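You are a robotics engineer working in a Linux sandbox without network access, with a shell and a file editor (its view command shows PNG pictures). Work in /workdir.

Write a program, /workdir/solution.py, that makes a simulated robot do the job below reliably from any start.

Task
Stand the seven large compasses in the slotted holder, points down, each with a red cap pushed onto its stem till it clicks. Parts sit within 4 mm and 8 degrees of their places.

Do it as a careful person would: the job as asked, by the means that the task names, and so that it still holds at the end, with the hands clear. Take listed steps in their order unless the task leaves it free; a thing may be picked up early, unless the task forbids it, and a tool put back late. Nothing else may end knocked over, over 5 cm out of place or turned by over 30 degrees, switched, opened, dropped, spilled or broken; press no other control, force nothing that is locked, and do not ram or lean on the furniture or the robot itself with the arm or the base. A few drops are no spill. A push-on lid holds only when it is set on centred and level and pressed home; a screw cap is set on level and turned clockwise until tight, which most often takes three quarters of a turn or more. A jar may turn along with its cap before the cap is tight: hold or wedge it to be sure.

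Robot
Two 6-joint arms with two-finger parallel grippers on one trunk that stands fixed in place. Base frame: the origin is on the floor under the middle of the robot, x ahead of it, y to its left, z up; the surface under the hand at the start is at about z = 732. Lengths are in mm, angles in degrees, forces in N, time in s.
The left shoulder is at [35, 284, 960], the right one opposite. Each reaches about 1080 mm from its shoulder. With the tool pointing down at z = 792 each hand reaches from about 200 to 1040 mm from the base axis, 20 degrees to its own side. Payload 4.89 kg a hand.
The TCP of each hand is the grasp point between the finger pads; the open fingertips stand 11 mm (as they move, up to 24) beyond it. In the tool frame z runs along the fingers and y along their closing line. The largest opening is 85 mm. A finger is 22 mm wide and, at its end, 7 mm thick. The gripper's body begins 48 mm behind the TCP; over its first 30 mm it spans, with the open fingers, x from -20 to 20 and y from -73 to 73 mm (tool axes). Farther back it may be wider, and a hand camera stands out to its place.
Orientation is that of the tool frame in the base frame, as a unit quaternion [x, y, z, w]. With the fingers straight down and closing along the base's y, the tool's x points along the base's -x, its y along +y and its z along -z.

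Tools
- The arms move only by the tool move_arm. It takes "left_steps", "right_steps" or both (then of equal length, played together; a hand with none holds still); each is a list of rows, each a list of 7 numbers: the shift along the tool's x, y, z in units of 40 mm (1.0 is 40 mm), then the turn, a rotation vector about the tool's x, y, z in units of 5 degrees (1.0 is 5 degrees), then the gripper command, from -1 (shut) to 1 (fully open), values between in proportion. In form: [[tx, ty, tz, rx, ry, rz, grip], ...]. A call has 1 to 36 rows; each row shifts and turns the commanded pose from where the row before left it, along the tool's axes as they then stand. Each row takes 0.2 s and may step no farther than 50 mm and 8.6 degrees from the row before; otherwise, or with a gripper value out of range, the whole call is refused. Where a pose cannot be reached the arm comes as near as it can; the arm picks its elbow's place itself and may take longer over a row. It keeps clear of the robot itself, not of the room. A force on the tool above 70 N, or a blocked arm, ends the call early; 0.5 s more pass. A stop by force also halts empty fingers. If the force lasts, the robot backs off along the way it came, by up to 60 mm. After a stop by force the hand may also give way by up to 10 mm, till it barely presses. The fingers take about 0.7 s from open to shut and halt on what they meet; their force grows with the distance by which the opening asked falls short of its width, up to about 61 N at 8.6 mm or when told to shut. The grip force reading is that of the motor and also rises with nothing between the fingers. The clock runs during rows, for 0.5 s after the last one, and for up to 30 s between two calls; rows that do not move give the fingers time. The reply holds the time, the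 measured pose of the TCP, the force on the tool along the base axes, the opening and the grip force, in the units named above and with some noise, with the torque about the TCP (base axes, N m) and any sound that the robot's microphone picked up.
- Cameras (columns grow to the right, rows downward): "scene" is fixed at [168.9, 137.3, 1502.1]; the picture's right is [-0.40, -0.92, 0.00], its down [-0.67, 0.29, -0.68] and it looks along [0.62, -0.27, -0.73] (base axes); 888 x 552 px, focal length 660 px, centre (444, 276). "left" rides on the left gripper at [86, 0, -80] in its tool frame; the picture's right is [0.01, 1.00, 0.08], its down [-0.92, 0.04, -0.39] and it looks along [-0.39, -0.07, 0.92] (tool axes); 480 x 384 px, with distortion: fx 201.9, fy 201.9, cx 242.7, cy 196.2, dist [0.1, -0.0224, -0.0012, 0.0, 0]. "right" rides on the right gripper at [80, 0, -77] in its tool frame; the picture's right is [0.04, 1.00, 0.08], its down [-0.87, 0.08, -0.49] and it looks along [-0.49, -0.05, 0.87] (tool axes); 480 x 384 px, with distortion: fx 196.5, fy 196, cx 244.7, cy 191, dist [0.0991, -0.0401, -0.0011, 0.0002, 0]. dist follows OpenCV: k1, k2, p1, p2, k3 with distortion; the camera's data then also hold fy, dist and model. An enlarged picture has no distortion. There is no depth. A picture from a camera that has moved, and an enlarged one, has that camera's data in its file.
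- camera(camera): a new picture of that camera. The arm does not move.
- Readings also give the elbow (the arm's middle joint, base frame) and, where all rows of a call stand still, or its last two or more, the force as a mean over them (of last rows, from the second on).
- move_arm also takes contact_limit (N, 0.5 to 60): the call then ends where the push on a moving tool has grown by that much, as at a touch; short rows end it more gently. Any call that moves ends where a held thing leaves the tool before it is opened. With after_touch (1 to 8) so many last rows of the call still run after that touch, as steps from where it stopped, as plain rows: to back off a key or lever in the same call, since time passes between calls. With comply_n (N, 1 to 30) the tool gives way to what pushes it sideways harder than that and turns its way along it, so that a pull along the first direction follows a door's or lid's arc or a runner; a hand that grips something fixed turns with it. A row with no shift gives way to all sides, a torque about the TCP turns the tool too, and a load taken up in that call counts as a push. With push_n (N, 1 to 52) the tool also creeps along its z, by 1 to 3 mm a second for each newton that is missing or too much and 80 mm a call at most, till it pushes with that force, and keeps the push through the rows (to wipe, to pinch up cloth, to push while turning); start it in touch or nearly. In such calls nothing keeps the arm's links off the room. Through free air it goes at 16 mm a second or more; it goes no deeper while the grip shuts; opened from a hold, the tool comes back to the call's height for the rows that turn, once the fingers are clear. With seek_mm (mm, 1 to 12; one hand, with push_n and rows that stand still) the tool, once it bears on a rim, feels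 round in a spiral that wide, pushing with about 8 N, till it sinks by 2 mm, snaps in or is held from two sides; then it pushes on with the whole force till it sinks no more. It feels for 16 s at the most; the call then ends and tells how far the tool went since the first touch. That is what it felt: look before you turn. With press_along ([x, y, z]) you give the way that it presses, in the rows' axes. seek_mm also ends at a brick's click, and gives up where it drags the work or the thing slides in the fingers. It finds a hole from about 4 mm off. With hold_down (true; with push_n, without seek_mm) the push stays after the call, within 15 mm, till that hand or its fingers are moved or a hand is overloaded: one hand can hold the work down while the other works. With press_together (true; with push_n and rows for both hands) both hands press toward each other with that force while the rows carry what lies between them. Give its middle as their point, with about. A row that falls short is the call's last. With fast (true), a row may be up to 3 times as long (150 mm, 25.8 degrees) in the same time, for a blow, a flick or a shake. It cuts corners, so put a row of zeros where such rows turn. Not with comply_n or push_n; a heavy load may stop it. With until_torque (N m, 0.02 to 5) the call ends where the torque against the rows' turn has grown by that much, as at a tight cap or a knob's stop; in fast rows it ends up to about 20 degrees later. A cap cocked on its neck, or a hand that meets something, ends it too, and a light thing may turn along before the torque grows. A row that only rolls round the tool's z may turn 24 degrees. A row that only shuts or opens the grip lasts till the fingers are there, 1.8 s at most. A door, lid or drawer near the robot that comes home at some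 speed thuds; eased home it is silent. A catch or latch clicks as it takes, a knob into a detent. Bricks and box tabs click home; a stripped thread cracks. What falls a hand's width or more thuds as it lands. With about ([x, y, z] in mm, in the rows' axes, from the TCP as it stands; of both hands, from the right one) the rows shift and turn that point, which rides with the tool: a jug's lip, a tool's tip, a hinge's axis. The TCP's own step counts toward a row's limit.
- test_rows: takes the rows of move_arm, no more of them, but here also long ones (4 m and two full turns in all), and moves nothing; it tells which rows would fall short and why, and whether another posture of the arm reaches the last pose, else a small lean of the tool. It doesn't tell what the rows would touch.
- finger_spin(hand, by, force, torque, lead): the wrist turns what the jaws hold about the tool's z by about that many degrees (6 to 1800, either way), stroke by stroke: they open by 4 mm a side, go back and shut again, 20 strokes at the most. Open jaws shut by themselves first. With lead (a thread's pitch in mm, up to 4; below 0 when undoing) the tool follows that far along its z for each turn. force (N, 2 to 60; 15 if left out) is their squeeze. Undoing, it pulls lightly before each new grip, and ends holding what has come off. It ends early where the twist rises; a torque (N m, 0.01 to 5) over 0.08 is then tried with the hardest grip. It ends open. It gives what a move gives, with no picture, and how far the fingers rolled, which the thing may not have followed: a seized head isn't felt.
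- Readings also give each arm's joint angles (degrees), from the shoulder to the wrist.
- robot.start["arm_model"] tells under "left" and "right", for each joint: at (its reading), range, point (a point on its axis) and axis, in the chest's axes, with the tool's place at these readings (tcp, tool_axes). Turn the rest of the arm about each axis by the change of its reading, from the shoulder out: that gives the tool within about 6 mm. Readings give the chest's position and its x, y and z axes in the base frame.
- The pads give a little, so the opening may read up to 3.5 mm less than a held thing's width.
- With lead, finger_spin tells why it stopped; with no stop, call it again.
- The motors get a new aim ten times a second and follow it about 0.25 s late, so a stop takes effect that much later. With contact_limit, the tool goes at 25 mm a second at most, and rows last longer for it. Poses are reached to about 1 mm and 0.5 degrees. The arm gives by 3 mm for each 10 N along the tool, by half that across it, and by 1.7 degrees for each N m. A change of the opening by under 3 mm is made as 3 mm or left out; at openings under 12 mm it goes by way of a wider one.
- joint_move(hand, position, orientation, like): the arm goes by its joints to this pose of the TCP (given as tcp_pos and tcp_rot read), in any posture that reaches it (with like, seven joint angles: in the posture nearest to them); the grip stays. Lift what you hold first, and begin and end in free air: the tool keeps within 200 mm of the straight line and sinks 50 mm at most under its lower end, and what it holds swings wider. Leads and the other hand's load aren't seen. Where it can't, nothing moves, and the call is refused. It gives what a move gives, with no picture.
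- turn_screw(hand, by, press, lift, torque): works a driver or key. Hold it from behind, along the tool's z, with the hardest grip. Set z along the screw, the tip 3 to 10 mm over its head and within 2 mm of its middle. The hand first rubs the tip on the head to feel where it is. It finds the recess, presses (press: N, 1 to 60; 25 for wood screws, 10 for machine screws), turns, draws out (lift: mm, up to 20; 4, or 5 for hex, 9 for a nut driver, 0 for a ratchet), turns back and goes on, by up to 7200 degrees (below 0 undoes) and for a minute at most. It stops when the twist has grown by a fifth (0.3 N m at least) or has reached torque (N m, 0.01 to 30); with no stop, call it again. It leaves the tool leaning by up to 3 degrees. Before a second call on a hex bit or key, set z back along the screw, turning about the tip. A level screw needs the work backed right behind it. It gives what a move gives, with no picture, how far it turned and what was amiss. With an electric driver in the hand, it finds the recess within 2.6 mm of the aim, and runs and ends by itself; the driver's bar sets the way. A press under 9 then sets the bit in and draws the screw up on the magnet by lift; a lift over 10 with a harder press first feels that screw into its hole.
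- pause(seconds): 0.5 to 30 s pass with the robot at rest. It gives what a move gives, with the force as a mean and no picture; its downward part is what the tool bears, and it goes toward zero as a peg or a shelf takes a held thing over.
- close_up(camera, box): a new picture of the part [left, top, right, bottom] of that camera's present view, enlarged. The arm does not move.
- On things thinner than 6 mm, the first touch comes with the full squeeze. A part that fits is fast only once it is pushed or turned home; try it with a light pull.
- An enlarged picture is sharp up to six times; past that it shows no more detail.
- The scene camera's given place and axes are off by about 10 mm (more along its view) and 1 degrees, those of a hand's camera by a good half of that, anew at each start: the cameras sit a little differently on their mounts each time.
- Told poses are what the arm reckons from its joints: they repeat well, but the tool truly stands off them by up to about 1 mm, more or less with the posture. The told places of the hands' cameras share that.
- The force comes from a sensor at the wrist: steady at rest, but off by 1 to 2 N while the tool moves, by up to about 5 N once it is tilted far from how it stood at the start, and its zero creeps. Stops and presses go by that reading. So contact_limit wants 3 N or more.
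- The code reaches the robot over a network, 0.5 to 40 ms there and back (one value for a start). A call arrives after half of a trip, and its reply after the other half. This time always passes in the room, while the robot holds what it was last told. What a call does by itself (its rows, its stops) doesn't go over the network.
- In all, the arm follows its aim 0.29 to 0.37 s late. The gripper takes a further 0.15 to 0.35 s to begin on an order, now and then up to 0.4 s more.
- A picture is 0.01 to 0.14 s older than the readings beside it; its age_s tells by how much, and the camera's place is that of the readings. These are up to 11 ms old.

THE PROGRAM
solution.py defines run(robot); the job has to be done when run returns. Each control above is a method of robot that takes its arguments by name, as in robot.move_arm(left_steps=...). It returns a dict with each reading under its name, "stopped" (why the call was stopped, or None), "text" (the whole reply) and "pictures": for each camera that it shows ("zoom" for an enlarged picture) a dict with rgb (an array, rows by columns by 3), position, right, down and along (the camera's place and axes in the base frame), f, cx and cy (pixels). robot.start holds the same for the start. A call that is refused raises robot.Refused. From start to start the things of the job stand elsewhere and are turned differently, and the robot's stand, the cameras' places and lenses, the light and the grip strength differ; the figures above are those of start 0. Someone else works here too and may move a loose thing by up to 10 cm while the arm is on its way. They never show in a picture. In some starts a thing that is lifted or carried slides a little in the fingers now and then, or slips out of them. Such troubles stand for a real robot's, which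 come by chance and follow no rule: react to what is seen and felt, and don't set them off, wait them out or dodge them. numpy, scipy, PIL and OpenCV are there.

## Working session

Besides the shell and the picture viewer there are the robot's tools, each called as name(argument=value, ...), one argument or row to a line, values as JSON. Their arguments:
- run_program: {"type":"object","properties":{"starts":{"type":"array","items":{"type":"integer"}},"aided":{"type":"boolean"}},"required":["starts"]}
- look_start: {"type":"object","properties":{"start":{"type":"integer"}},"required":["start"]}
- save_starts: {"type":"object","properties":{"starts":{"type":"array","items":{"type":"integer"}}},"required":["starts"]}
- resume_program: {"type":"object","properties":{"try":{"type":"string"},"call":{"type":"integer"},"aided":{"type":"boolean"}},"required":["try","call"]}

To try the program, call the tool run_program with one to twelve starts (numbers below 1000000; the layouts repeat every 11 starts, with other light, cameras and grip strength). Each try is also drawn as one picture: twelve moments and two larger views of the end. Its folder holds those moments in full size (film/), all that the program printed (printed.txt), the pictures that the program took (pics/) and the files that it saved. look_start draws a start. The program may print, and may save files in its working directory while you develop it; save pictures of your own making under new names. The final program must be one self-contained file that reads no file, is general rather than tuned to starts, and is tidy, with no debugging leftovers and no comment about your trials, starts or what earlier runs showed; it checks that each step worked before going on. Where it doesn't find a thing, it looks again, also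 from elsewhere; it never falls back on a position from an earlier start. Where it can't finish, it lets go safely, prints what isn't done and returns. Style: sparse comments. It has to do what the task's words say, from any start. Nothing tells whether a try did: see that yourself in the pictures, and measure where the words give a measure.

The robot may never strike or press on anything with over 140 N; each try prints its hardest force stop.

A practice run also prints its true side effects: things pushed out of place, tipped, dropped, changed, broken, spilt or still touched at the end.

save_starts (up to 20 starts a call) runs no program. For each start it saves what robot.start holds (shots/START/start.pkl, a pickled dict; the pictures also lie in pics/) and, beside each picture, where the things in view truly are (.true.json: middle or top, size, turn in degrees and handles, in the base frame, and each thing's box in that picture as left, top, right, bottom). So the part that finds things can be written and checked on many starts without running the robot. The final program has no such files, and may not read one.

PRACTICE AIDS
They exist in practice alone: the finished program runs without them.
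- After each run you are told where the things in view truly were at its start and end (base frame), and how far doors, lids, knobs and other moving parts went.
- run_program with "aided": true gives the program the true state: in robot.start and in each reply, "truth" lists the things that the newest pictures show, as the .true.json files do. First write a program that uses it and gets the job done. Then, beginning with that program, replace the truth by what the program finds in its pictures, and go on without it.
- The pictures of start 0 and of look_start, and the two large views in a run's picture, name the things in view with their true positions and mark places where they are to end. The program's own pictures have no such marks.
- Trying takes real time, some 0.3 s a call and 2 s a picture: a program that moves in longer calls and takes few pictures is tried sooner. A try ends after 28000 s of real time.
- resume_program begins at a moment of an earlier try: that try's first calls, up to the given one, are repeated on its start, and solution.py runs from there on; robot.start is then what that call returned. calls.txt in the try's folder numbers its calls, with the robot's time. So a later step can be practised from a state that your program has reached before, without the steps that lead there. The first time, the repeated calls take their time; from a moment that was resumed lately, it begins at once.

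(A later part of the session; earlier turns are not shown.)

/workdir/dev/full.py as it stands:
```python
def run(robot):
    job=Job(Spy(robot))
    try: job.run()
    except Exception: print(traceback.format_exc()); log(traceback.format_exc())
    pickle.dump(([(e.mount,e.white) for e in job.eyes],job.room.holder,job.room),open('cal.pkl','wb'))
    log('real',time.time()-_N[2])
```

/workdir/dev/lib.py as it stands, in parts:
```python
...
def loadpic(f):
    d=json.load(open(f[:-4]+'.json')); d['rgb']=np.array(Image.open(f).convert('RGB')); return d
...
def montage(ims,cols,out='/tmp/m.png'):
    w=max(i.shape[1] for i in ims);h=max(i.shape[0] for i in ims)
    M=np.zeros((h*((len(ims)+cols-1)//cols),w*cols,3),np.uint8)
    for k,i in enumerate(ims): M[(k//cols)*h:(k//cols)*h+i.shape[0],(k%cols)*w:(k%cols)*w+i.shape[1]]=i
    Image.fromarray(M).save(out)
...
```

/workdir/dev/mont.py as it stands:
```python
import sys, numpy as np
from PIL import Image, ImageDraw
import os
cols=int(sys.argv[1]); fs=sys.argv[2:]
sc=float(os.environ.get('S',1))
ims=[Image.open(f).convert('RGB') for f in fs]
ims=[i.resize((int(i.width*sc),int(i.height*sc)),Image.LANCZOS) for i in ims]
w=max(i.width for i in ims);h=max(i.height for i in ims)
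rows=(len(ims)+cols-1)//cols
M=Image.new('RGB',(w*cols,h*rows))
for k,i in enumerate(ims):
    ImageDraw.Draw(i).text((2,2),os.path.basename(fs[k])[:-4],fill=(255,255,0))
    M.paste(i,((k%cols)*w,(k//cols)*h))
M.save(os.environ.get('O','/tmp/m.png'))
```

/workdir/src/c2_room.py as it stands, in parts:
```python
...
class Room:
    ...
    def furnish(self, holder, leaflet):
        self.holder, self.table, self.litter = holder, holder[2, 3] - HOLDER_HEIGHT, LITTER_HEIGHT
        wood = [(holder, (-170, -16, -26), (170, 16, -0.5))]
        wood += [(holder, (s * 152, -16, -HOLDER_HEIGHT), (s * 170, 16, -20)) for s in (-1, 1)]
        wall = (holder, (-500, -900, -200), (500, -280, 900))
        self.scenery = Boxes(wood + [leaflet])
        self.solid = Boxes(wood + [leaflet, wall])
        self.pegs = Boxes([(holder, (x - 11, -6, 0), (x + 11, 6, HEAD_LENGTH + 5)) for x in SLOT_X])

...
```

```bash
cd /workdir && sed -i 's/,job.room.holder,job.room)/,job.room.holder,job.room.leaflet)/' dev/full.py && sed -i 's/        wood = \[(holder, (-170/        log(setattr(self, "leaflet", leaflet))\n&/' src/c2_room.py; grep -v "settle\|   press" runs/020_start0/log.txt | cut -c1-260 | awk '/options/{n++} n>=7' | head -120
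```

```text
c255 p255 375s options [[[768.00 -73.00] 24 2.31]]
c255 p255 375s PLAN [768.26 -73.32 749.90] left [20 -9 None] 4.06 slot 4
c263 p263 390s take compass left [20 -9 None] 15 depth 8.00 8.13 False [0.50 -0.60 0.40] [-0.71 0.81 -0.59]
c264 p264 392s   width 4.70 [0.50 -0.50 0.80]
c266 p266 394s   held [l] [0.89] [0.99] [-0.75 -0.37 -1.41 2.14 0.42 -0.59]
c268 p268 404s bring 9.53 9.53 68 7 [-305.83 74.93 49.43] [0.18 -0.92 -0.35]
c271 p271 404s   held [s r l] [0.69 0.45 0.92] [0.54 0.79 0.96] [1.05 1.71 -0.86 -1.60 0.05 -11.97]
c271 p271 404s   off [0.66 -1.93] [1.52 1.26 -1.23 -1.29 0.21 -12.13]
c275 p275 407s   held [s r l] [0.17 0.63 0.91] [0.39 0.79 0.92] [-2.13 -0.03 -0.24 -0.09 -0.17 -1.32]
c275 p275 407s   off [-1.17 -0.80] [-1.90 -0.27 0.06 -0.21 -0.29 -1.10]
c277 p277 412s   down 79.28 [3.00 -2.80 0.70]
c281 p281 414s   held [s r l] [0.20 0.63 0.91] [0.39 0.80 0.91] [-0.14 0.20 0.12 -0.47 0.02 -0.95]
c281 p281 414s   off [-0.59 0.01] [-1.03 0.90 0.79 -0.35 -0.18 -1.26]
c283 p283 417s   down 94.59 [2.60 -0.80 1.70]
c287 p287 419s   held [s r l] [0.26 0.63 0.90] [0.95 0.90 0.94] [2.37 -0.99 0.13 1.12 0.15 10.56]
c287 p287 419s   off [1.59 2.16] [2.56 -1.01 -0.13 1.28 0.27 10.35]
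c291 p291 421s   held [s r l] [0.42 0.51 0.91] [0.79 0.82 0.95] [1.23 -2.77 -0.20 0.66 0.29 -16.74]
c291 p291 421s   off [1.15 -1.77] [1.20 -2.97 0.32 0.47 0.09 -16.68]
c295 p295 424s   held [s r l] [0.17 0.66 0.92] [0.39 0.76 0.94] [-4.04 2.43 0.31 -1.77 -0.76 0.89]
c295 p295 424s   off [-1.61 -1.35] [-3.82 2.55 -0.05 -1.55 -0.86 1.03]
c297 p297 427s   down 94.78 [2.70 -0.40 2.20]
c301 p301 429s   held [s r l] [0.28 0.63 0.91] [0.37 0.73 0.90] [-0.30 0.07 0.65 0.12 -0.17 -0.04]
c301 p301 429s   off [0.75 0.28] [-0.24 -0.45 0.42 0.29 -0.39 -0.04]
c303 p303 432s   down 95.54 [2.90 -0.90 1.30]
c307 p307 433s   held [s r l] [0.30 0.62 0.91] [0.97 0.92 0.97] [2.46 -0.30 -0.86 1.20 0.35 14.86]
c307 p307 433s   off [0.15 2.03] [2.22 -0.94 -0.88 1.28 0.66 14.88]
c308 p308 436s SETBACK the compass does not go into its slot [    return (self.stand if kind is COMPASSES else self.cap_on)(grasp.arm, slot)            ~~~~~~~~~~~~~~~~~~~~~~~~~~~~~~~~~~~~~~~~~~~~~~~~~~^^^^^^^^^^^^^^^^^   File "solution.py", line 1753, in stan
c312 p312 455s put down [769.42 -70.62 750.60] 1.40 True
c321 p321 471s   inspect 0 [s r] [0.83 0.92] [0.65 0.83] [-0.10 1.13 1.86 -0.51 0.55 1.25]
c321 p321 471s     cap [0.00 0.00] [0.00 0.00] [0.00 0.00 -7.00 0.00 0.00 0.00] True False False
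c323 p323 471s   inspect 1 [s r] [0.81 0.92] [0.63 0.92] [0.21 2.72 1.87 -1.70 0.35 0.53]
c323 p323 471s     cap [0.00 0.00] [0.00 0.00] [0.00 0.00 -7.00 0.00 0.00 0.00] True False False
c325 p325 471s   inspect 2 [s r] [0.79 0.89] [0.52 0.88] [-1.91 0.83 0.48 -1.79 -0.92 2.07]
c325 p325 471s     cap [0.00 0.00] [0.00 0.00] [0.00 0.00 -7.00 0.00 0.00 0.00] True False False
c327 p327 471s   inspect 3 [s r] [0.79 0.86] [0.60 0.76] [-1.45 1.95 1.96 -1.33 -0.53 -0.27]
c327 p327 471s     cap [0.00 0.00] [0.00 0.00] [0.00 0.00 -7.00 0.00 0.00 0.00] True False False
c331 p331 474s   inspect 4 [s r l] [0.02 0.00 0.04] [0.00 0.00 0.00] [0.00 0.00 0.00 0.00 0.00 0.00]
c331 p331 474s     cap [0.00 0.00 0.00] [0.00 0.00 0.00] [-0.00 0.00 -7.00 0.00 0.00 0.00] False False False
c334 p334 474s   inspect 5 [s r l] [0.77 0.92 0.84] [0.57 0.90 0.88] [-1.77 1.65 1.36 -1.39 0.35 0.43]
c334 p334 474s     cap [0.00 0.02 0.00] [0.00 0.10 0.00] [-0.91 0.15 -0.52 0.08 0.47 0.00] True False False
c337 p337 474s   inspect 6 [s r l] [0.78 0.90 0.84] [0.60 0.86 0.90] [-2.13 1.24 0.81 -1.69 -0.89 2.59]
c337 p337 474s     cap [0.00 0.07 0.00] [0.00 0.14 0.00] [-1.76 -0.14 4.65 -0.02 1.00 -0.00] True False False
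c366 p366 522s stock compass [[769.00 -71.00 750.00]]
c385 p385 529s stock cap [[777.00 -216.00 735.00] [660.00 -27.00 735.00] [576.00 -223.00 736.00] [515.00 -122.00 741.00] [756.00 -254.00 741.00] [450.00 -103.00 735.00] [432.00 -281.00 736.00]]
c385 p385 529s options [[[769.00 -71.00] 23 8.40]]
c385 p385 529s PLAN [768.59 -71.15 749.85] right [28 9 None] 8.88 slot 4
c392 p392 540s take compass right [28 9 None] 15 depth 8.00 7.40 False [1.30 -2.40 0.30] [-0.40 -0.14 -0.29]
c393 p393 541s   width 4.70 [1.10 -2.30 0.20]
c395 p395 543s   held [r] [0.94] [0.99] [0.07 0.70 -0.84 0.40 0.08 -0.49]
c397 p397 555s bring 8.32 8.32 80 9 [208.89 378.84 68.02] [-0.07 -0.88 -0.48]
c400 p400 555s   held [s l r] [0.78 0.89 0.93] [0.86 0.94 0.97] [1.30 1.25 -2.13 -0.20 0.02 0.76]
c400 p400 555s   off [1.79 0.56] [1.00 0.90 -2.54 -0.14 -0.31 0.93]
c404 p404 557s   held [s l r] [0.78 0.90 0.92] [0.85 0.95 0.97] [0.08 -0.18 0.23 -0.08 0.08 0.47]
c404 p404 557s   off [-0.89 0.65] [-0.50 0.67 0.64 -0.01 0.16 0.50]
c407 p407 569s   down 0.03 [-2.50 1.80 2.30]
c412 p412 573s   inspect 4 [s r l] [0.80 0.90 0.88] [0.63 0.91 0.91] [-0.76 0.62 1.02 -0.90 0.75 1.67]
c412 p412 573s     cap [0.00 0.02 0.00] [0.00 0.07 0.00] [-0.13 0.02 -7.00 0.00 0.01 0.00] True False False
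c427 p427 584s options [[[776.00 -217.00] 2 6.17] [[660.00 -27.00] 3 6.23] [[576.00 -223.00] 2 5.73] [[514.00 -122.00] 0 []] [[754.00 -254.00] 0 []] [[450.00 -103.00] 6 6.74] [[432.00 -283.00] 6 5.73]]
c427 p427 584s PLAN [575.58 -222.84 735.90] left [25 0 None] 5.80 slot 0
c435 p435 601s take cap left [25 0 None] 20 depth 3.00 1.36 True [1.20 -0.70 1.00] [0.14 -0.43 -0.23]
c437 p437 604s   width 9.30 [1.50 -0.90 1.00]
c441 p441 622s bring 2.10 2.10 83 90 [-226.76 -3.33 38.18] [0.03 -0.91 -0.42]
c443 p443 622s   stem [r l] [0.33 0.82] [-0.95 0.24 -1.23] [[0.85 0.16 2.77] [2.13 0.40 0.39]]
c443 p443 622s   held [l] [0.85] [0.74] [1.29 0.11 0.86 -9.92 -0.00 0.00]
c443 p443 622s   off [0.78 0.24 1.04] 10.14
c446 p446 623s   stem [r l] [0.41 0.77] [-1.21 0.37 -1.23] [[0.91 0.10 3.74] [1.95 0.04 0.36]]
c446 p446 623s   held [l] [0.85] [0.93] [-0.32 0.77 0.14 -8.56 -0.00 0.00]
c446 p446 623s   off [-0.41 0.89 -0.37] 8.20
c449 p449 625s   stem [r l] [0.38 0.81] [-1.14 0.23 -1.67] [[1.18 0.11 4.21] [2.06 -0.32 0.30]]
c449 p449 625s   held [l] [0.83] [0.25] [3.54 -0.76 0.16 1.05 -0.00 -0.00]
c449 p449 625s   held [l] [0.87] [0.13] [3.54 1.08 -0.30 -43.53 -0.00 0.00]
c449 p449 625s SETBACK the cap in the fingers does not show clearly [    arm.held.pose = inv(arm.pose) @ self.find_held(arm, views, refine)                                     ~~~~~~~~~~~~~~^^^^^^^^^^^^^^^^^^^^   File "solution.py", line 1636, in find_held    
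c453 p453 648s put down [574.36 -223.53 735.79] 0.00 True
c462 p462 663s   inspect 0 [s r] [0.83 0.93] [0.64 0.84] [-0.17 1.35 2.13 -0.60 0.54 1.31]
c462 p462 663s     cap [0.00 0.00] [0.00 0.00] [0.00 0.00 -7.00 0.00 0.00 0.00] True False False
c464 p464 663s   inspect 1 [s r] [0.81 0.93] [0.65 0.91] [0.28 2.93 1.99 -1.69 0.42 0.46]
c464 p464 663s     cap [0.00 0.00] [0.00 0.00] [0.00 0.00 -7.00 0.00 0.00 0.00] True False False
c466 p466 663s   inspect 2 [s r] [0.79 0.89] [0.56 0.85] [-1.93 1.06 0.60 -1.94 -0.94 1.67]
c466 p466 663s     cap [0.00 0.00] [0.00 0.00] [0.00 -0.00 -7.00 0.00 0.00 0.00] True False False
c468 p468 663s   inspect 3 [s r] [0.79 0.86] [0.59 0.74] [-1.47 2.03 2.03 -1.36 -0.66 -0.39]
c468 p468 663s     cap [0.00 0.00] [0.00 0.00] [0.00 0.00 -7.00 0.00 0.00 0.00] True False False
c471 p471 666s   inspect 4 [s r] [0.81 0.93] [0.63 0.89] [-0.60 1.65 1.50 -1.31 0.76 3.28]
c471 p471 666s     cap [0.00 0.00] [0.00 0.00] [0.00 -0.00 -7.00 0.00 0.00 0.00] True False False
c474 p474 666s   inspect 5 [s r l] [0.76 0.92 0.83] [0.56 0.91 0.86] [-1.80 1.47 1.28 -1.40 0.25 0.53]
c474 p474 666s     cap [0.00 0.02 0.00] [0.00 0.09 0.00] [-1.01 0.00 -7.01 0.00 0.34 0.00] True False False
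c477 p477 666s   inspect 6 [s r l] [0.78 0.90 0.85] [0.60 0.89 0.88] [-1.98 0.80 0.62 -1.58 -0.94 2.91]
c477 p477 666s     cap [0.00 0.07 0.00] [0.00 0.12 0.00] [-1.94 -0.15 -4.00 -0.01 0.10 0.00] True False False
c502 p502 709s stock compass []
c522 p522 709s stock cap [[777.00 -216.00 736.00] [574.00 -223.00 736.00] [660.00 -27.00 736.00] [756.00 -255.00 741.00] [514.00 -122.00 742.00] [432.00 -282.00 735.00] [450.00 -103.00 735.00]]
c534 p534 721s options [[[776.00 -217.00] 2 5.23] [[574.00 -223.00] 2 17.19] [[660.00 -27.00] 3 5.75] [[755.00 -254.00] 0 []] [[514.00 -122.00] 4 4.44] [[432.00 -283.00] 6 6.22] [[450.00 -103.00] 6 6.71]]
c534 p534 721s PLAN [514.25 -121.79 741.77] right [38 0 None] 4.44 slot 4
c541 p541 737s take cap right [38 0 None] 20 depth 2.50 0.66 True [-0.90 1.30 1.80] [-0.55 0.25 -0.49]
c543 p543 739s   width 8.70 [-1.10 1.20 1.10]
c546 p546 753s bring 4.92 4.92 80 9 [-378.75 209.41 74.59] [-0.16 -0.77 -0.61]
c549 p549 753s   stem [s r l] [0.73 0.82 0.87] [0.16 -0.38 -0.48] [[0.26 0.18 0.16] [2.06 0.16 -0.79] [0.81 1.93 -0.59]]
c549 p549 753s   held [s r l] [0.25 0.83 0.28] [nan 0.35 0.73] [0.98 3.32 -1.19 -3.08 -0.00 0.00]
c549 p549 753s   off [0.14 2.71 -1.04] 3.25
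c551 p551 761s   hook [0.02 -1.00 0.00] [-0.13 1.76 3.49] [-1.90 0.90 9.40]
c557 p557 764s   stem [s r l] [0.72 0.83 0.83] [-0.28 -0.04 1.35] [[-0.07 -1.05 0.44] [2.31 0.09 -0.55] [0.19 0.75 -0.47]]
c557 p557 764s   held [s r l] [0.24 0.80 0.27] [0.37 0.33 0.86] [0.80 -1.80 0.88 0.50 -0.00 0.00]
c557 p557 764s   off [0.75 -2.01 -0.16] 0.45
c559 p559 772s   hook [0.02 -1.00 0.00] [0.26 0.22 4.46] [-0.50 2.30 11.90]
c565 p565 775s   stem [s r l] [0.72 0.81 0.83] [-0.28 -0.03 1.16] [[-0.29 -1.31 0.39] [2.18 -0.16 -0.49] [0.02 0.50 -0.51]]
c565 p565 775s   held [s r l] [0.24 0.82 0.26] [0.45 0.33 0.86] [0.09 -0.27 0.02 0.20 -0.00 0.00]
c565 p565 775s   off [0.16 -0.40 -1.75] 0.12
c567 p567 782s   hook [0.02 -1.00 0.00] [-0.31 0.39 0.76] [-0.40 -0.40 3.30]
c574 p574 790s    TEXT [heard: snap]
c582 p582 796s   inspect 4 [s r l] [0.75 0.92 0.70] [0.61 0.87 0.64] [-1.27 3.07 1.28 -1.63 0.70 -1.01]
c582 p582 796s     cap [0.85 0.84 0.84] [0.77 0.79 0.90] [-0.49 -1.34 -7.27 0.53 -2.04 0.00] True True True
c582 p582 796s options [[[776.00 -217.00] 2 5.23] [[574.00 -223.00] 2 17.19] [[660.00 -27.00] 3 5.75] [[755.00 -254.00] 0 []] [[432.00 -283.00] 6 6.22] [[450.00 -103.00] 6 6.71]]
c582 p582 796s PLAN [776.15 -216.52 736.34] right [25 0 None] 5.23 slot 3
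c589 p589 811s take cap right [25 0 None] 20 depth 4.00 2.69 True [-0.90 0.80 0.40] [0.04 0.79 -0.32]
c591 p591 814s   width 9.30 [-1.00 0.90 0.60]
c593 p593 824s bring 50.66 50.66 84 5 [-333.56 210.41 74.68] [-0.18 -0.89 -0.43]
c595 p595 824s   stem [r l] [0.82 0.45] [-0.09 -0.03 -0.17] [[1.38 0.74 -1.23] [2.70 0.57 6.83]]
c595 p595 824s   held [r] [0.84] [0.79] [0.81 0.75 -1.69 -7.57 -0.00 0.00]
c595 p595 824s   off [0.20 0.36 -2.31] 7.44
c599 p599 826s   stem [s r l] [0.74 0.80 0.86] [0.16 -0.28 -2.89] [[-0.23 0.25 -0.34] [1.41 0.27 -1.04] [0.87 1.73 -0.65]]
c599 p599 826s   held [s r l] [0.13 0.83 0.15] [nan 0.64 0.32] [0.01 -0.50 0.43 -8.49 -0.00 -0.00]
c599 p599 826s   off [0.41 -0.33 0.56] 8.58
```

```bash
cd /workdir && grep -v "settle\|   press" runs/020_start1/log.txt | cut -c1-220 | head -100
```

```text
c24 p24 38s cal 720.47 14 0.28 [[7.97 -2.03 -4.47 0.96 -0.39 0.28] [2.18 -0.31 1.78 0.37 0.16 0.44] [-0.91 5.42 -5.04 0.19 -0.41 -0.39]]
c24 p24 38s leaflet 9.27 [[-246.00 -200 0] [234.00 0 335]] [0.00 -64.00 0.00 29.99 -0.79 -2.93]
c30 p30 55s holder fit [1.00 1.00 1.00 1.00] [[0.65 -0.26 -0.59] [0.72 -0.30 -0.43] [-0.44 0.54 0.57] [-0.91 0.01 0.44]]
c30 p30 55s holder [899.49 -8.33 827.89] [0.03 1.00 0.00] 107.42
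c53 p53 74s stock compass [[764.00 335.00 739.00] [763.00 229.00 739.00] [765.00 139.00 741.00] [776.00 271.00 739.00] [764.00 181.00 739.00] [732.00 102.00 740.00] [760.00 53.00 740.00]]
c71 p71 86s stock cap [[830.00 -79.00 722.00] [773.00 -242.00 730.00] [752.00 -18.00 724.00] [689.00 -118.00 729.00] [664.00 -271.00 724.00] [669.00 -156.00 723.00] [791.00 -316.00 723.00]]
c71 p71 86s options [[[764.00 335.00] 19 2.38] [[763.00 229.00] 17 2.97] [[765.00 139.00] 10 4.51] [[776.00 271.00] 14 2.99] [[764.00 181.00] 12 4.01] [[732.00 102.00] 10 4.46] [[760.00 53.00] 8 4.42]]
c71 p71 86s PLAN [776.28 270.87 739.13] left [20 0 None] 2.99 slot 3
c77 p77 99s take compass left [20 0 None] 15 depth 8.00 8.09 False [-0.20 -0.90 0.30] [1.08 0.16 0.21]
c78 p78 100s   width 4.90 [-0.20 -1.00 0.50]
c80 p80 103s   held [l] [0.95] [1.00] [0.52 -2.11 -0.00 2.11 -0.13 1.24]
c82 p82 113s bring 10.21 10.21 96 43 [-4.61 -185.90 128.08] [0.94 -0.09 -0.34]
c84 p84 113s   held [r l] [0.06 0.95] [0.35 0.84] [1.74 1.76 0.06 -8.59 1.89 7.57]
c84 p84 113s   held [r l] [0.06 0.95] [0.34 0.85] [1.76 1.45 0.14 -8.59 1.75 6.00]
c84 p84 113s SETBACK the compass in the fingers does not show clearly [    arm.held.pose = inv(arm.pose) @ self.find_held(arm, views, lambda T: fit_compass(T, views, [3, 3, 3, 5, 5, 5]))                                  
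c88 p88 134s put down [777.02 270.68 740.77] -0.10 True
c98 p98 149s   inspect 0 [s r] [0.00 0.04] [0.00 0.02] [-1.48 0.14 0.08 0.10 1.09 -0.35]
c98 p98 149s     cap [0.00 0.00] [0.00 0.00] [0.00 0.00 -7.00 0.00 0.00 0.00] False False False
c100 p100 149s   inspect 1 [s r] [0.00 0.03] [0.00 0.03] [-0.05 0.00 0.00 -0.00 -0.15 -0.03]
c100 p100 149s     cap [0.00 0.00] [0.00 0.00] [0.00 -0.00 -7.00 0.00 0.00 0.00] False False False
c102 p102 149s   inspect 2 [s r] [0.00 0.03] [0.00 0.00] [0.00 0.00 0.00 0.00 0.00 0.00]
c102 p102 149s     cap [0.00 0.00] [0.00 0.00] [-0.00 0.00 -7.00 0.00 0.00 0.00] False False False
c104 p104 149s   inspect 3 [s r] [0.00 0.11] [0.00 0.01] [-0.35 0.00 -0.24 -0.03 0.19 0.21]
c104 p104 149s     cap [0.00 0.09] [0.00 0.06] [0.22 0.08 -6.99 0.12 -0.33 0.00] False False False
c108 p108 153s   inspect 4 [s r l] [0.00 0.05 0.03] [0.00 0.01 0.00] [-0.44 -0.53 0.57 -0.26 0.21 -0.00]
c108 p108 153s     cap [0.00 0.08 0.00] [0.00 0.04 0.00] [-0.05 0.05 -8.48 -0.00 0.00 0.00] False False False
c111 p111 153s   inspect 5 [s r l] [0.00 0.00 0.11] [0.00 0.00 0.02] [-2.38 0.00 0.06 -0.05 1.28 -0.07]
c111 p111 153s     cap [0.00 0.07 0.10] [0.00 0.06 0.13] [1.30 -0.75 0.36 0.48 -1.60 -0.00] False False False
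c114 p114 153s   inspect 6 [s r l] [0.00 0.00 0.00] [0.00 0.00 0.00] [0.00 0.00 0.00 0.00 0.00 0.00]
c114 p114 153s     cap [0.00 0.00 0.10] [0.00 0.00 0.18] [-1.42 -0.18 -2.42 0.13 -0.92 0.00] False False False
c153 p153 187s stock compass [[764.00 228.00 738.00] [764.00 139.00 738.00] [763.00 181.00 738.00] [776.00 271.00 738.00] [764.00 333.00 738.00] [731.00 102.00 739.00] [760.00 53.00 738.00]]
c170 p170 200s stock cap [[752.00 -17.00 723.00] [773.00 -243.00 730.00] [828.00 -75.00 725.00] [689.00 -117.00 731.00] [664.00 -270.00 726.00] [791.00 -316.00 723.00] [669.00 -156.00 724.00]]
c170 p170 200s options [[[764.00 228.00] 17 3.01] [[764.00 139.00] 9 4.67] [[763.00 181.00] 10 4.17] [[776.00 271.00] 14 10.55] [[764.00 333.00] 17 2.66] [[731.00 102.00] 9 4.40] [[760.00 53.00] 7 4.63]]
c170 p170 200s PLAN [776.16 270.73 738.11] left [28 18 None] 10.55 slot 3
c176 p176 215s take compass left [28 18 None] 15 depth 8.00 7.38 False [0.10 -0.20 -0.10] [0.86 -0.04 0.24]
c177 p177 216s   width 4.90 [0.30 -0.10 -0.30]
c179 p179 219s   held [l] [0.94] [1.00] [0.38 -1.58 -0.30 3.00 -1.27 1.17]
c181 p181 229s bring 10.09 10.09 96 44 [-5.73 -186.29 128.31] [0.82 -0.32 -0.47]
c183 p183 229s   held [r l] [0.05 0.93] [0.70 0.92] [1.20 -0.03 -0.91 -0.52 0.15 -2.53]
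c183 p183 229s   off [1.04 -3.21] [1.81 -2.43 0.32 -0.32 0.30 -2.20]
c186 p186 230s   held [r l] [0.05 0.94] [0.95 0.98] [0.06 0.01 0.79 1.65 -0.74 0.08]
c186 p186 230s   off [1.70 4.79] [-0.16 0.28 0.56 1.78 -0.73 -0.22]
c189 p189 232s   held [r l] [0.06 0.94] [0.97 0.92] [0.12 0.08 -0.08 -0.08 0.03 -0.65]
c189 p189 232s   off [0.47 -0.37] [0.31 0.48 0.11 -0.33 -0.07 -0.28]
c192 p192 244s   down -0.18 [2.40 5.20 -0.30]
c197 p197 247s   inspect 3 [s r l] [0.64 0.72 0.92] [0.29 0.41 0.91] [-0.60 -0.90 -0.22 0.83 -0.07 3.20]
c197 p197 247s     cap [0.00 0.00 0.01] [0.00 0.00 0.00] [0.00 -0.00 -7.00 0.00 0.00 0.00] True False False
c197 p197 247s options [[[764.00 228.00] 17 3.01] [[764.00 139.00] 9 4.67] [[763.00 181.00] 10 4.17] [[764.00 333.00] 17 2.66] [[731.00 102.00] 9 4.40] [[760.00 53.00] 7 4.63]]
c197 p197 247s PLAN [764.12 139.30 738.29] left [12 0 None] 4.67 slot 2
c203 p203 262s take compass left [12 0 None] 15 depth 8.00 8.18 False [-0.30 -0.80 0.10] [0.90 -0.14 0.47]
c204 p204 263s   width 4.90 [-0.40 -0.80 -0.20]
c206 p206 266s   held [l] [0.94] [0.97] [1.41 -1.55 0.10 1.03 0.70 -1.25]
c208 p208 273s bring 11.53 11.53 98 40 [-5.75 -185.98 128.83] [0.98 -0.02 -0.21]
c210 p210 273s   held [r l] [0.06 0.94] [0.36 0.89] [1.38 3.35 -0.02 -10.15 0.25 -1.02]
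c210 p210 273s   held [r l] [0.06 0.94] [0.33 0.91] [1.49 2.89 -0.05 -9.94 0.23 -1.06]
c210 p210 273s SETBACK the compass in the fingers does not show clearly [    arm.held.pose = inv(arm.pose) @ self.find_held(arm, views, lambda T: fit_compass(T, views, [3, 3, 3, 5, 5, 5]))                                
c214 p214 293s put down [764.77 141.76 741.39] 0.10 True
c223 p223 308s   inspect 0 [s r] [0.00 0.04] [0.00 0.02] [-1.50 0.15 0.08 0.09 1.01 -0.34]
c223 p223 308s     cap [0.00 0.00] [0.00 0.00] [0.00 -0.00 -7.00 0.00 0.00 0.00] False False False
c225 p225 308s   inspect 1 [s r] [0.00 0.04] [0.00 0.03] [0.02 0.00 -0.00 -0.00 -0.21 -0.05]
c225 p225 308s     cap [0.00 0.00] [0.00 0.00] [0.00 0.00 -7.00 0.00 0.00 0.00] False False False
c227 p227 308s   inspect 2 [s r] [0.00 0.03] [0.00 0.00] [0.00 0.00 0.00 0.00 0.00 0.00]
c227 p227 308s     cap [0.00 0.00] [0.00 0.00] [-0.00 0.00 -7.00 0.00 0.00 0.00] False False False
c229 p229 308s   inspect 3 [s r] [0.82 0.88] [0.60 0.80] [-0.88 1.83 0.31 -0.47 0.22 0.45]
c229 p229 308s     cap [0.00 0.09] [0.00 0.06] [0.49 0.18 -6.99 0.12 -0.34 0.00] True False False
c233 p233 313s   inspect 4 [s r l] [0.00 0.04 0.03] [0.00 0.01 0.00] [-0.54 -0.66 0.70 -0.32 0.27 0.01]
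c233 p233 313s     cap [0.00 0.08 0.00] [0.00 0.04 0.00] [-0.03 0.06 -8.47 -0.00 -0.00 -0.00] False False False
c236 p236 313s   inspect 5 [s r l] [0.00 0.00 0.11] [0.00 0.00 0.00] [0.00 0.00 0.00 0.00 -0.00 -0.00]
c236 p236 313s     cap [0.00 0.07 0.10] [0.00 0.07 0.13] [-0.62 -0.84 -1.00 0.57 -1.19 -0.00] False False False
c239 p239 313s   inspect 6 [s r l] [0.00 0.00 0.01] [0.00 0.00 0.00] [0.00 0.00 0.00 0.00 0.00 0.00]
c239 p239 313s     cap [0.00 0.00 0.10] [0.00 0.00 0.18] [-1.58 -0.21 -2.50 0.15 -0.99 0.00] False False False
c281 p281 359s stock compass [[763.00 181.00 738.00] [764.00 333.00 738.00] [764.00 142.00 738.00] [764.00 229.00 738.00] [732.00 102.00 739.00] [761.00 53.00 738.00]]
c299 p299 372s stock cap [[689.00 -117.00 730.00] [773.00 -243.00 730.00] [828.00 -75.00 726.00] [751.00 -16.00 725.00] [669.00 -156.00 724.00] [791.00 -317.00 723.00] [664.00 -270.00 726.00]]
c299 p299 372s options [[[763.00 181.00] 10 4.21] [[764.00 333.00] 17 2.71] [[764.00 142.00] 9 12.27] [[764.00 229.00] 17 3.08] [[732.00 102.00] 16 3.00] [[761.00 53.00] 7 4.65]]
c299 p299 372s PLAN [764.32 141.86 738.01] right [20 -27 None] 13.23 slot 2
c305 p305 385s take compass right [20 -27 None] 15 depth 5.00 4.84 False [-0.30 0.50 0.00] [0.66 0.42 0.22]
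c306 p306 387s   width 4.30 [-0.10 0.50 0.00]
c308 p308 389s   held [r] [0.90] [0.94] [0.82 0.35 -0.61 3.33 0.87 -4.86]
c310 p310 401s bring 11.58 11.58 95 30 [-59.68 251.22 179.83] [0.87 0.35 -0.34]
c313 p313 401s   held [s l r] [0.33 0.81 0.91] [0.90 0.92 0.96] [-0.02 2.58 -0.47 0.19 -0.19 -1.88]
c313 p313 401s   off [0.40 2.76] [-0.17 2.38 -0.66 0.16 -0.22 -2.02]
c317 p317 403s   held [s l r] [0.37 0.73 0.92] [0.87 0.89 0.96] [0.16 -0.23 0.37 -0.04 0.06 0.17]
c317 p317 403s   off [0.29 -0.54] [0.43 0.14 0.79 -0.27 0.06 0.23]
c320 p320 416s   down -0.17 [3.60 -4.80 2.30]
c325 p325 419s   inspect 2 [s r l] [0.53 0.87 0.69] [0.62 0.75 0.61] [-0.63 0.68 -0.94 -0.58 -0.01 0.84]
c325 p325 419s     cap [0.00 0.02 0.00] [0.00 0.05 0.00] [0.56 0.27 -7.00 0.08 -0.17 -0.00] True False False
c325 p325 419s options [[[763.00 181.00] 10 4.21] [[764.00 333.00] 17 2.71] [[764.00 229.00] 17 3.08] [[732.00 102.00] 21 3.00] [[761.00 53.00] 7 4.65]]
c325 p325 419s PLAN [760.59 52.92 738.20] left [12 0 None] 4.65 slot 0
c330 p330 433s take compass left [12 0 None] 15 depth 8.00 8.04 False [-0.10 -1.30 0.20] [0.00 -0.00 0.09]
c331 p331 435s   width 4.90 [-0.10 -1.40 0.00]
c333 p333 437s   held [l] [0.94] [0.99] [0.73 -1.27 0.24 0.80 0.38 -1.67]
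c338 p338 459s bring 12.95 12.95 105 32 [-7.93 -258.88 180.59] [0.98 -0.02 -0.21]
c340 p340 459s   held [r l] [0.61 0.91] [0.98 0.97] [1.17 -0.74 -0.01 -0.46 -0.07 -0.32]
c340 p340 459s   off [1.38 -1.57] [1.87 -1.10 -0.43 -0.18 0.19 -0.14]
c343 p343 460s   held [r l] [0.62 0.92] [0.95 0.97] [-0.04 0.19 0.06 -0.02 0.02 -0.94]
c343 p343 460s   off [0.56 -1.07] [-0.13 0.23 -0.06 -0.51 -0.28 -1.13]
c346 p346 473s   down -0.53 [1.40 5.00 -0.60]
c351 p351 477s   inspect 0 [s r l] [0.37 0.71 0.92] [0.59 0.63 0.92] [-0.41 -0.59 -1.03 0.96 0.14 -0.31]
c351 p351 477s     cap [0.00 0.00 0.03] [0.00 0.00 0.11] [0.38 0.02 1.87 -0.00 -0.41 0.00] True False False
c351 p351 477s options [[[763.00 181.00] 10 4.21] [[764.00 333.00] 17 2.71] [[764.00 229.00] 17 3.08] [[732.00 102.00] 21 3.00]]
```

```bash
cd /workdir/runs/020_start0 && grep -n "stem \[" log.txt | cut -c1-120; python ../../dev/mont.py 1 k0443.jpg k0549.jpg k0595.jpg k0599.jpg
```

```text
196:c443 p443 622s   stem [r l] [0.33 0.82] [-0.95 0.24 -1.23] [[0.85 0.16 2.77] [2.13 0.40 0.39]]
199:c446 p446 623s   stem [r l] [0.41 0.77] [-1.21 0.37 -1.23] [[0.91 0.10 3.74] [1.95 0.04 0.36]]
202:c449 p449 625s   stem [r l] [0.38 0.81] [-1.14 0.23 -1.67] [[1.18 0.11 4.21] [2.06 -0.32 0.30]]
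240:c549 p549 753s   stem [s r l] [0.73 0.82 0.87] [0.16 -0.38 -0.48] [[0.26 0.18 0.16] [2.06 0.16 -0.79] [0.81 1.93 -0.
244:c557 p557 764s   stem [s r l] [0.72 0.83 0.83] [-0.28 -0.04 1.35] [[-0.07 -1.05 0.44] [2.31 0.09 -0.55] [0.19 0.75 -
248:c565 p565 775s   stem [s r l] [0.72 0.81 0.83] [-0.28 -0.03 1.16] [[-0.29 -1.31 0.39] [2.18 -0.16 -0.49] [0.02 0.50 
268:c595 p595 824s   stem [r l] [0.82 0.45] [-0.09 -0.03 -0.17] [[1.38 0.74 -1.23] [2.70 0.57 6.83]]
271:c599 p599 826s   stem [s r l] [0.74 0.80 0.86] [0.16 -0.28 -2.89] [[-0.23 0.25 -0.34] [1.41 0.27 -1.04] [0.87 1.73 -
274:c603 p603 827s   stem [s r l] [0.71 0.78 0.86] [-0.40 -0.18 2.26] [[-0.20 0.08 -0.33] [1.40 0.56 -0.80] [0.80 1.60 -
277:c607 p607 829s   stem [s r l] [0.74 0.82 0.88] [0.12 -0.26 -2.54] [[-0.24 0.27 -0.31] [1.37 -0.03 -0.88] [0.86 1.76 
280:c611 p611 831s   stem [s r l] [0.71 0.76 0.85] [-0.36 -0.16 2.34] [[-0.20 0.08 -0.31] [1.32 0.67 -0.92] [0.81 1.65 -
283:c615 p615 832s   stem [s r l] [0.74 0.82 0.88] [0.10 -0.32 -2.63] [[-0.22 0.25 -0.31] [1.34 0.07 -0.86] [0.88 1.78 -
286:c619 p619 834s   stem [s r l] [0.71 0.79 0.86] [-0.39 -0.16 2.34] [[-0.19 0.06 -0.26] [1.24 0.74 -0.94] [0.80 1.59 -
289:c623 p623 835s   stem [s r l] [0.72 0.81 0.86] [-0.33 -0.10 2.22] [[-0.20 0.08 -0.29] [1.42 0.90 -0.77] [0.82 1.62 -
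292:c624 p624 837s SETBACK the cap does not go onto its stem [    return (self.stand if kind is COMPASSES else self.cap_
325:c718 p718 967s   stem [s r l] [0.72 0.84 0.84] [-0.48 -0.52 -4.14] [[0.36 0.23 0.39] [2.38 -0.11 -0.94] [1.65 1.77 -
```

View /tmp/m.png

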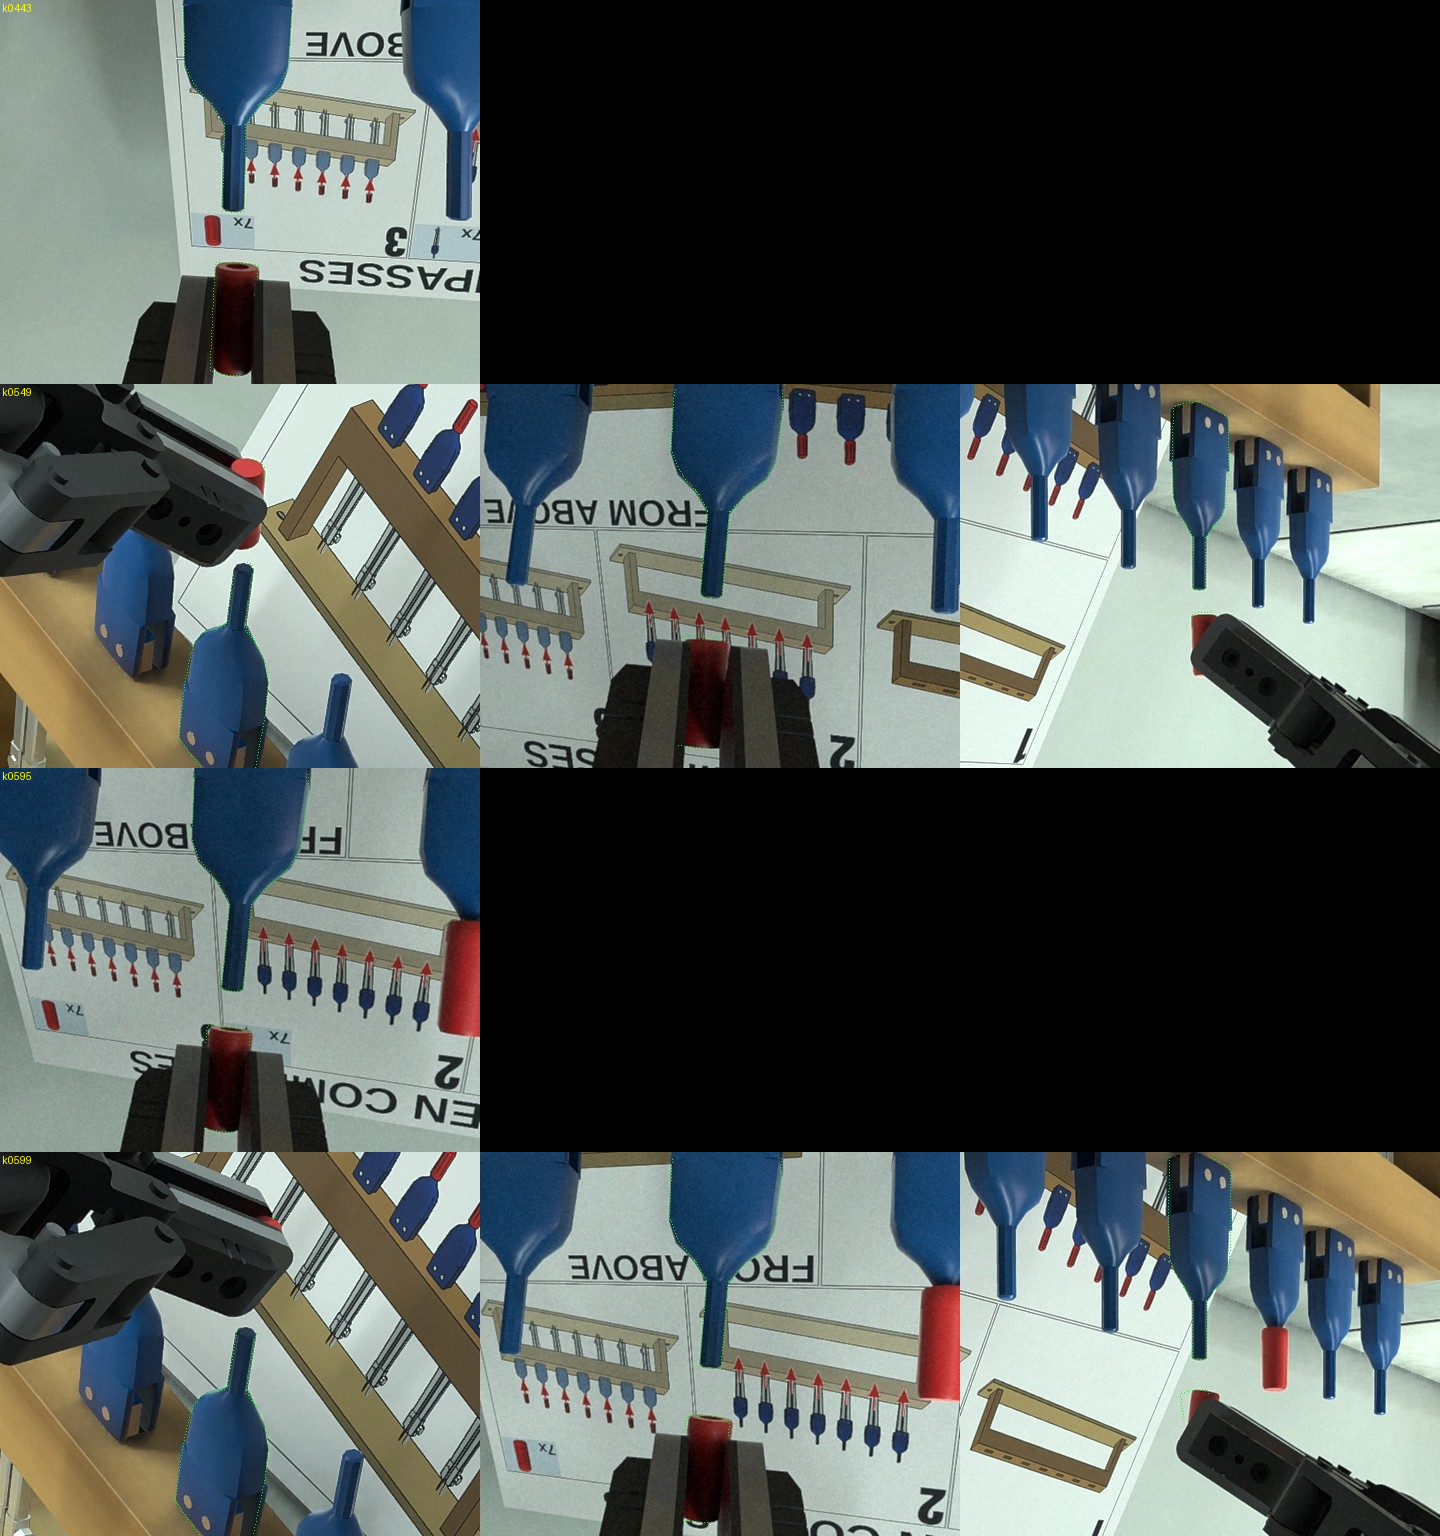

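```bash
cd /workdir && cat >> dev/lib.py <<'E'
def pics_at(run,call,n=3):
    """picture files of the last n picture calls up to that call number"""
    L=[l.split() for l in open(f'/workdir/runs/{run}/calls.txt') if l[0].isdigit() or l.strip()[0].isdigit()]
    idx=[int(l[0]) for l in L if l[-1] in('camera','close_up')]
    fs=sorted([f for f in glob.glob(f'/workdir/runs/{run}/pics/*.png') if '/000_' not in f],key=lambda f:int(os.path.basename(f).split('_')[0]))
    return [f for i,f in zip(idx,fs) if i<=call][-n:]
E
head -3 runs/020_start0/calls.txt; ls runs/020_start0/pics | wc -l; grep -c "camera\|close_up" runs/020_start0/calls.txt; ls runs/020_start0/pics | tail -4; du -sh runs; df -h /workdir | tail -1
python - <<'E'
exec(open('/workdir/dev/lib.py').read())
fs=pics_at('020_start0',443,2)[:1]+pics_at('020_start0',595,1)+pics_at('020_start1',84,2)+pics_at('020_start0',275,2); print(fs)
montage([loadpic(f)['rgb'] for f in fs],3)
E
```

```text
1 1.7 s move_arm
2 3.3 s move_arm
3 6.0 s move_arm
1272
633
997_zoom.json
997_zoom.png
998_zoom.json
998_zoom.png
864M	runs
/dev/vda        252G  2.3G   79G   3% /
['/workdir/runs/020_start0/pics/487_zoom.png', '/workdir/runs/020_start0/pics/644_zoom.png', '/workdir/runs/020_start1/pics/099_zoom.png', '/workdir/runs/020_start1/pics/100_zoom.png', '/workdir/runs/020_start0/pics/312_zoom.png', '/workdir/runs/020_start0/pics/313_zoom.png']
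```

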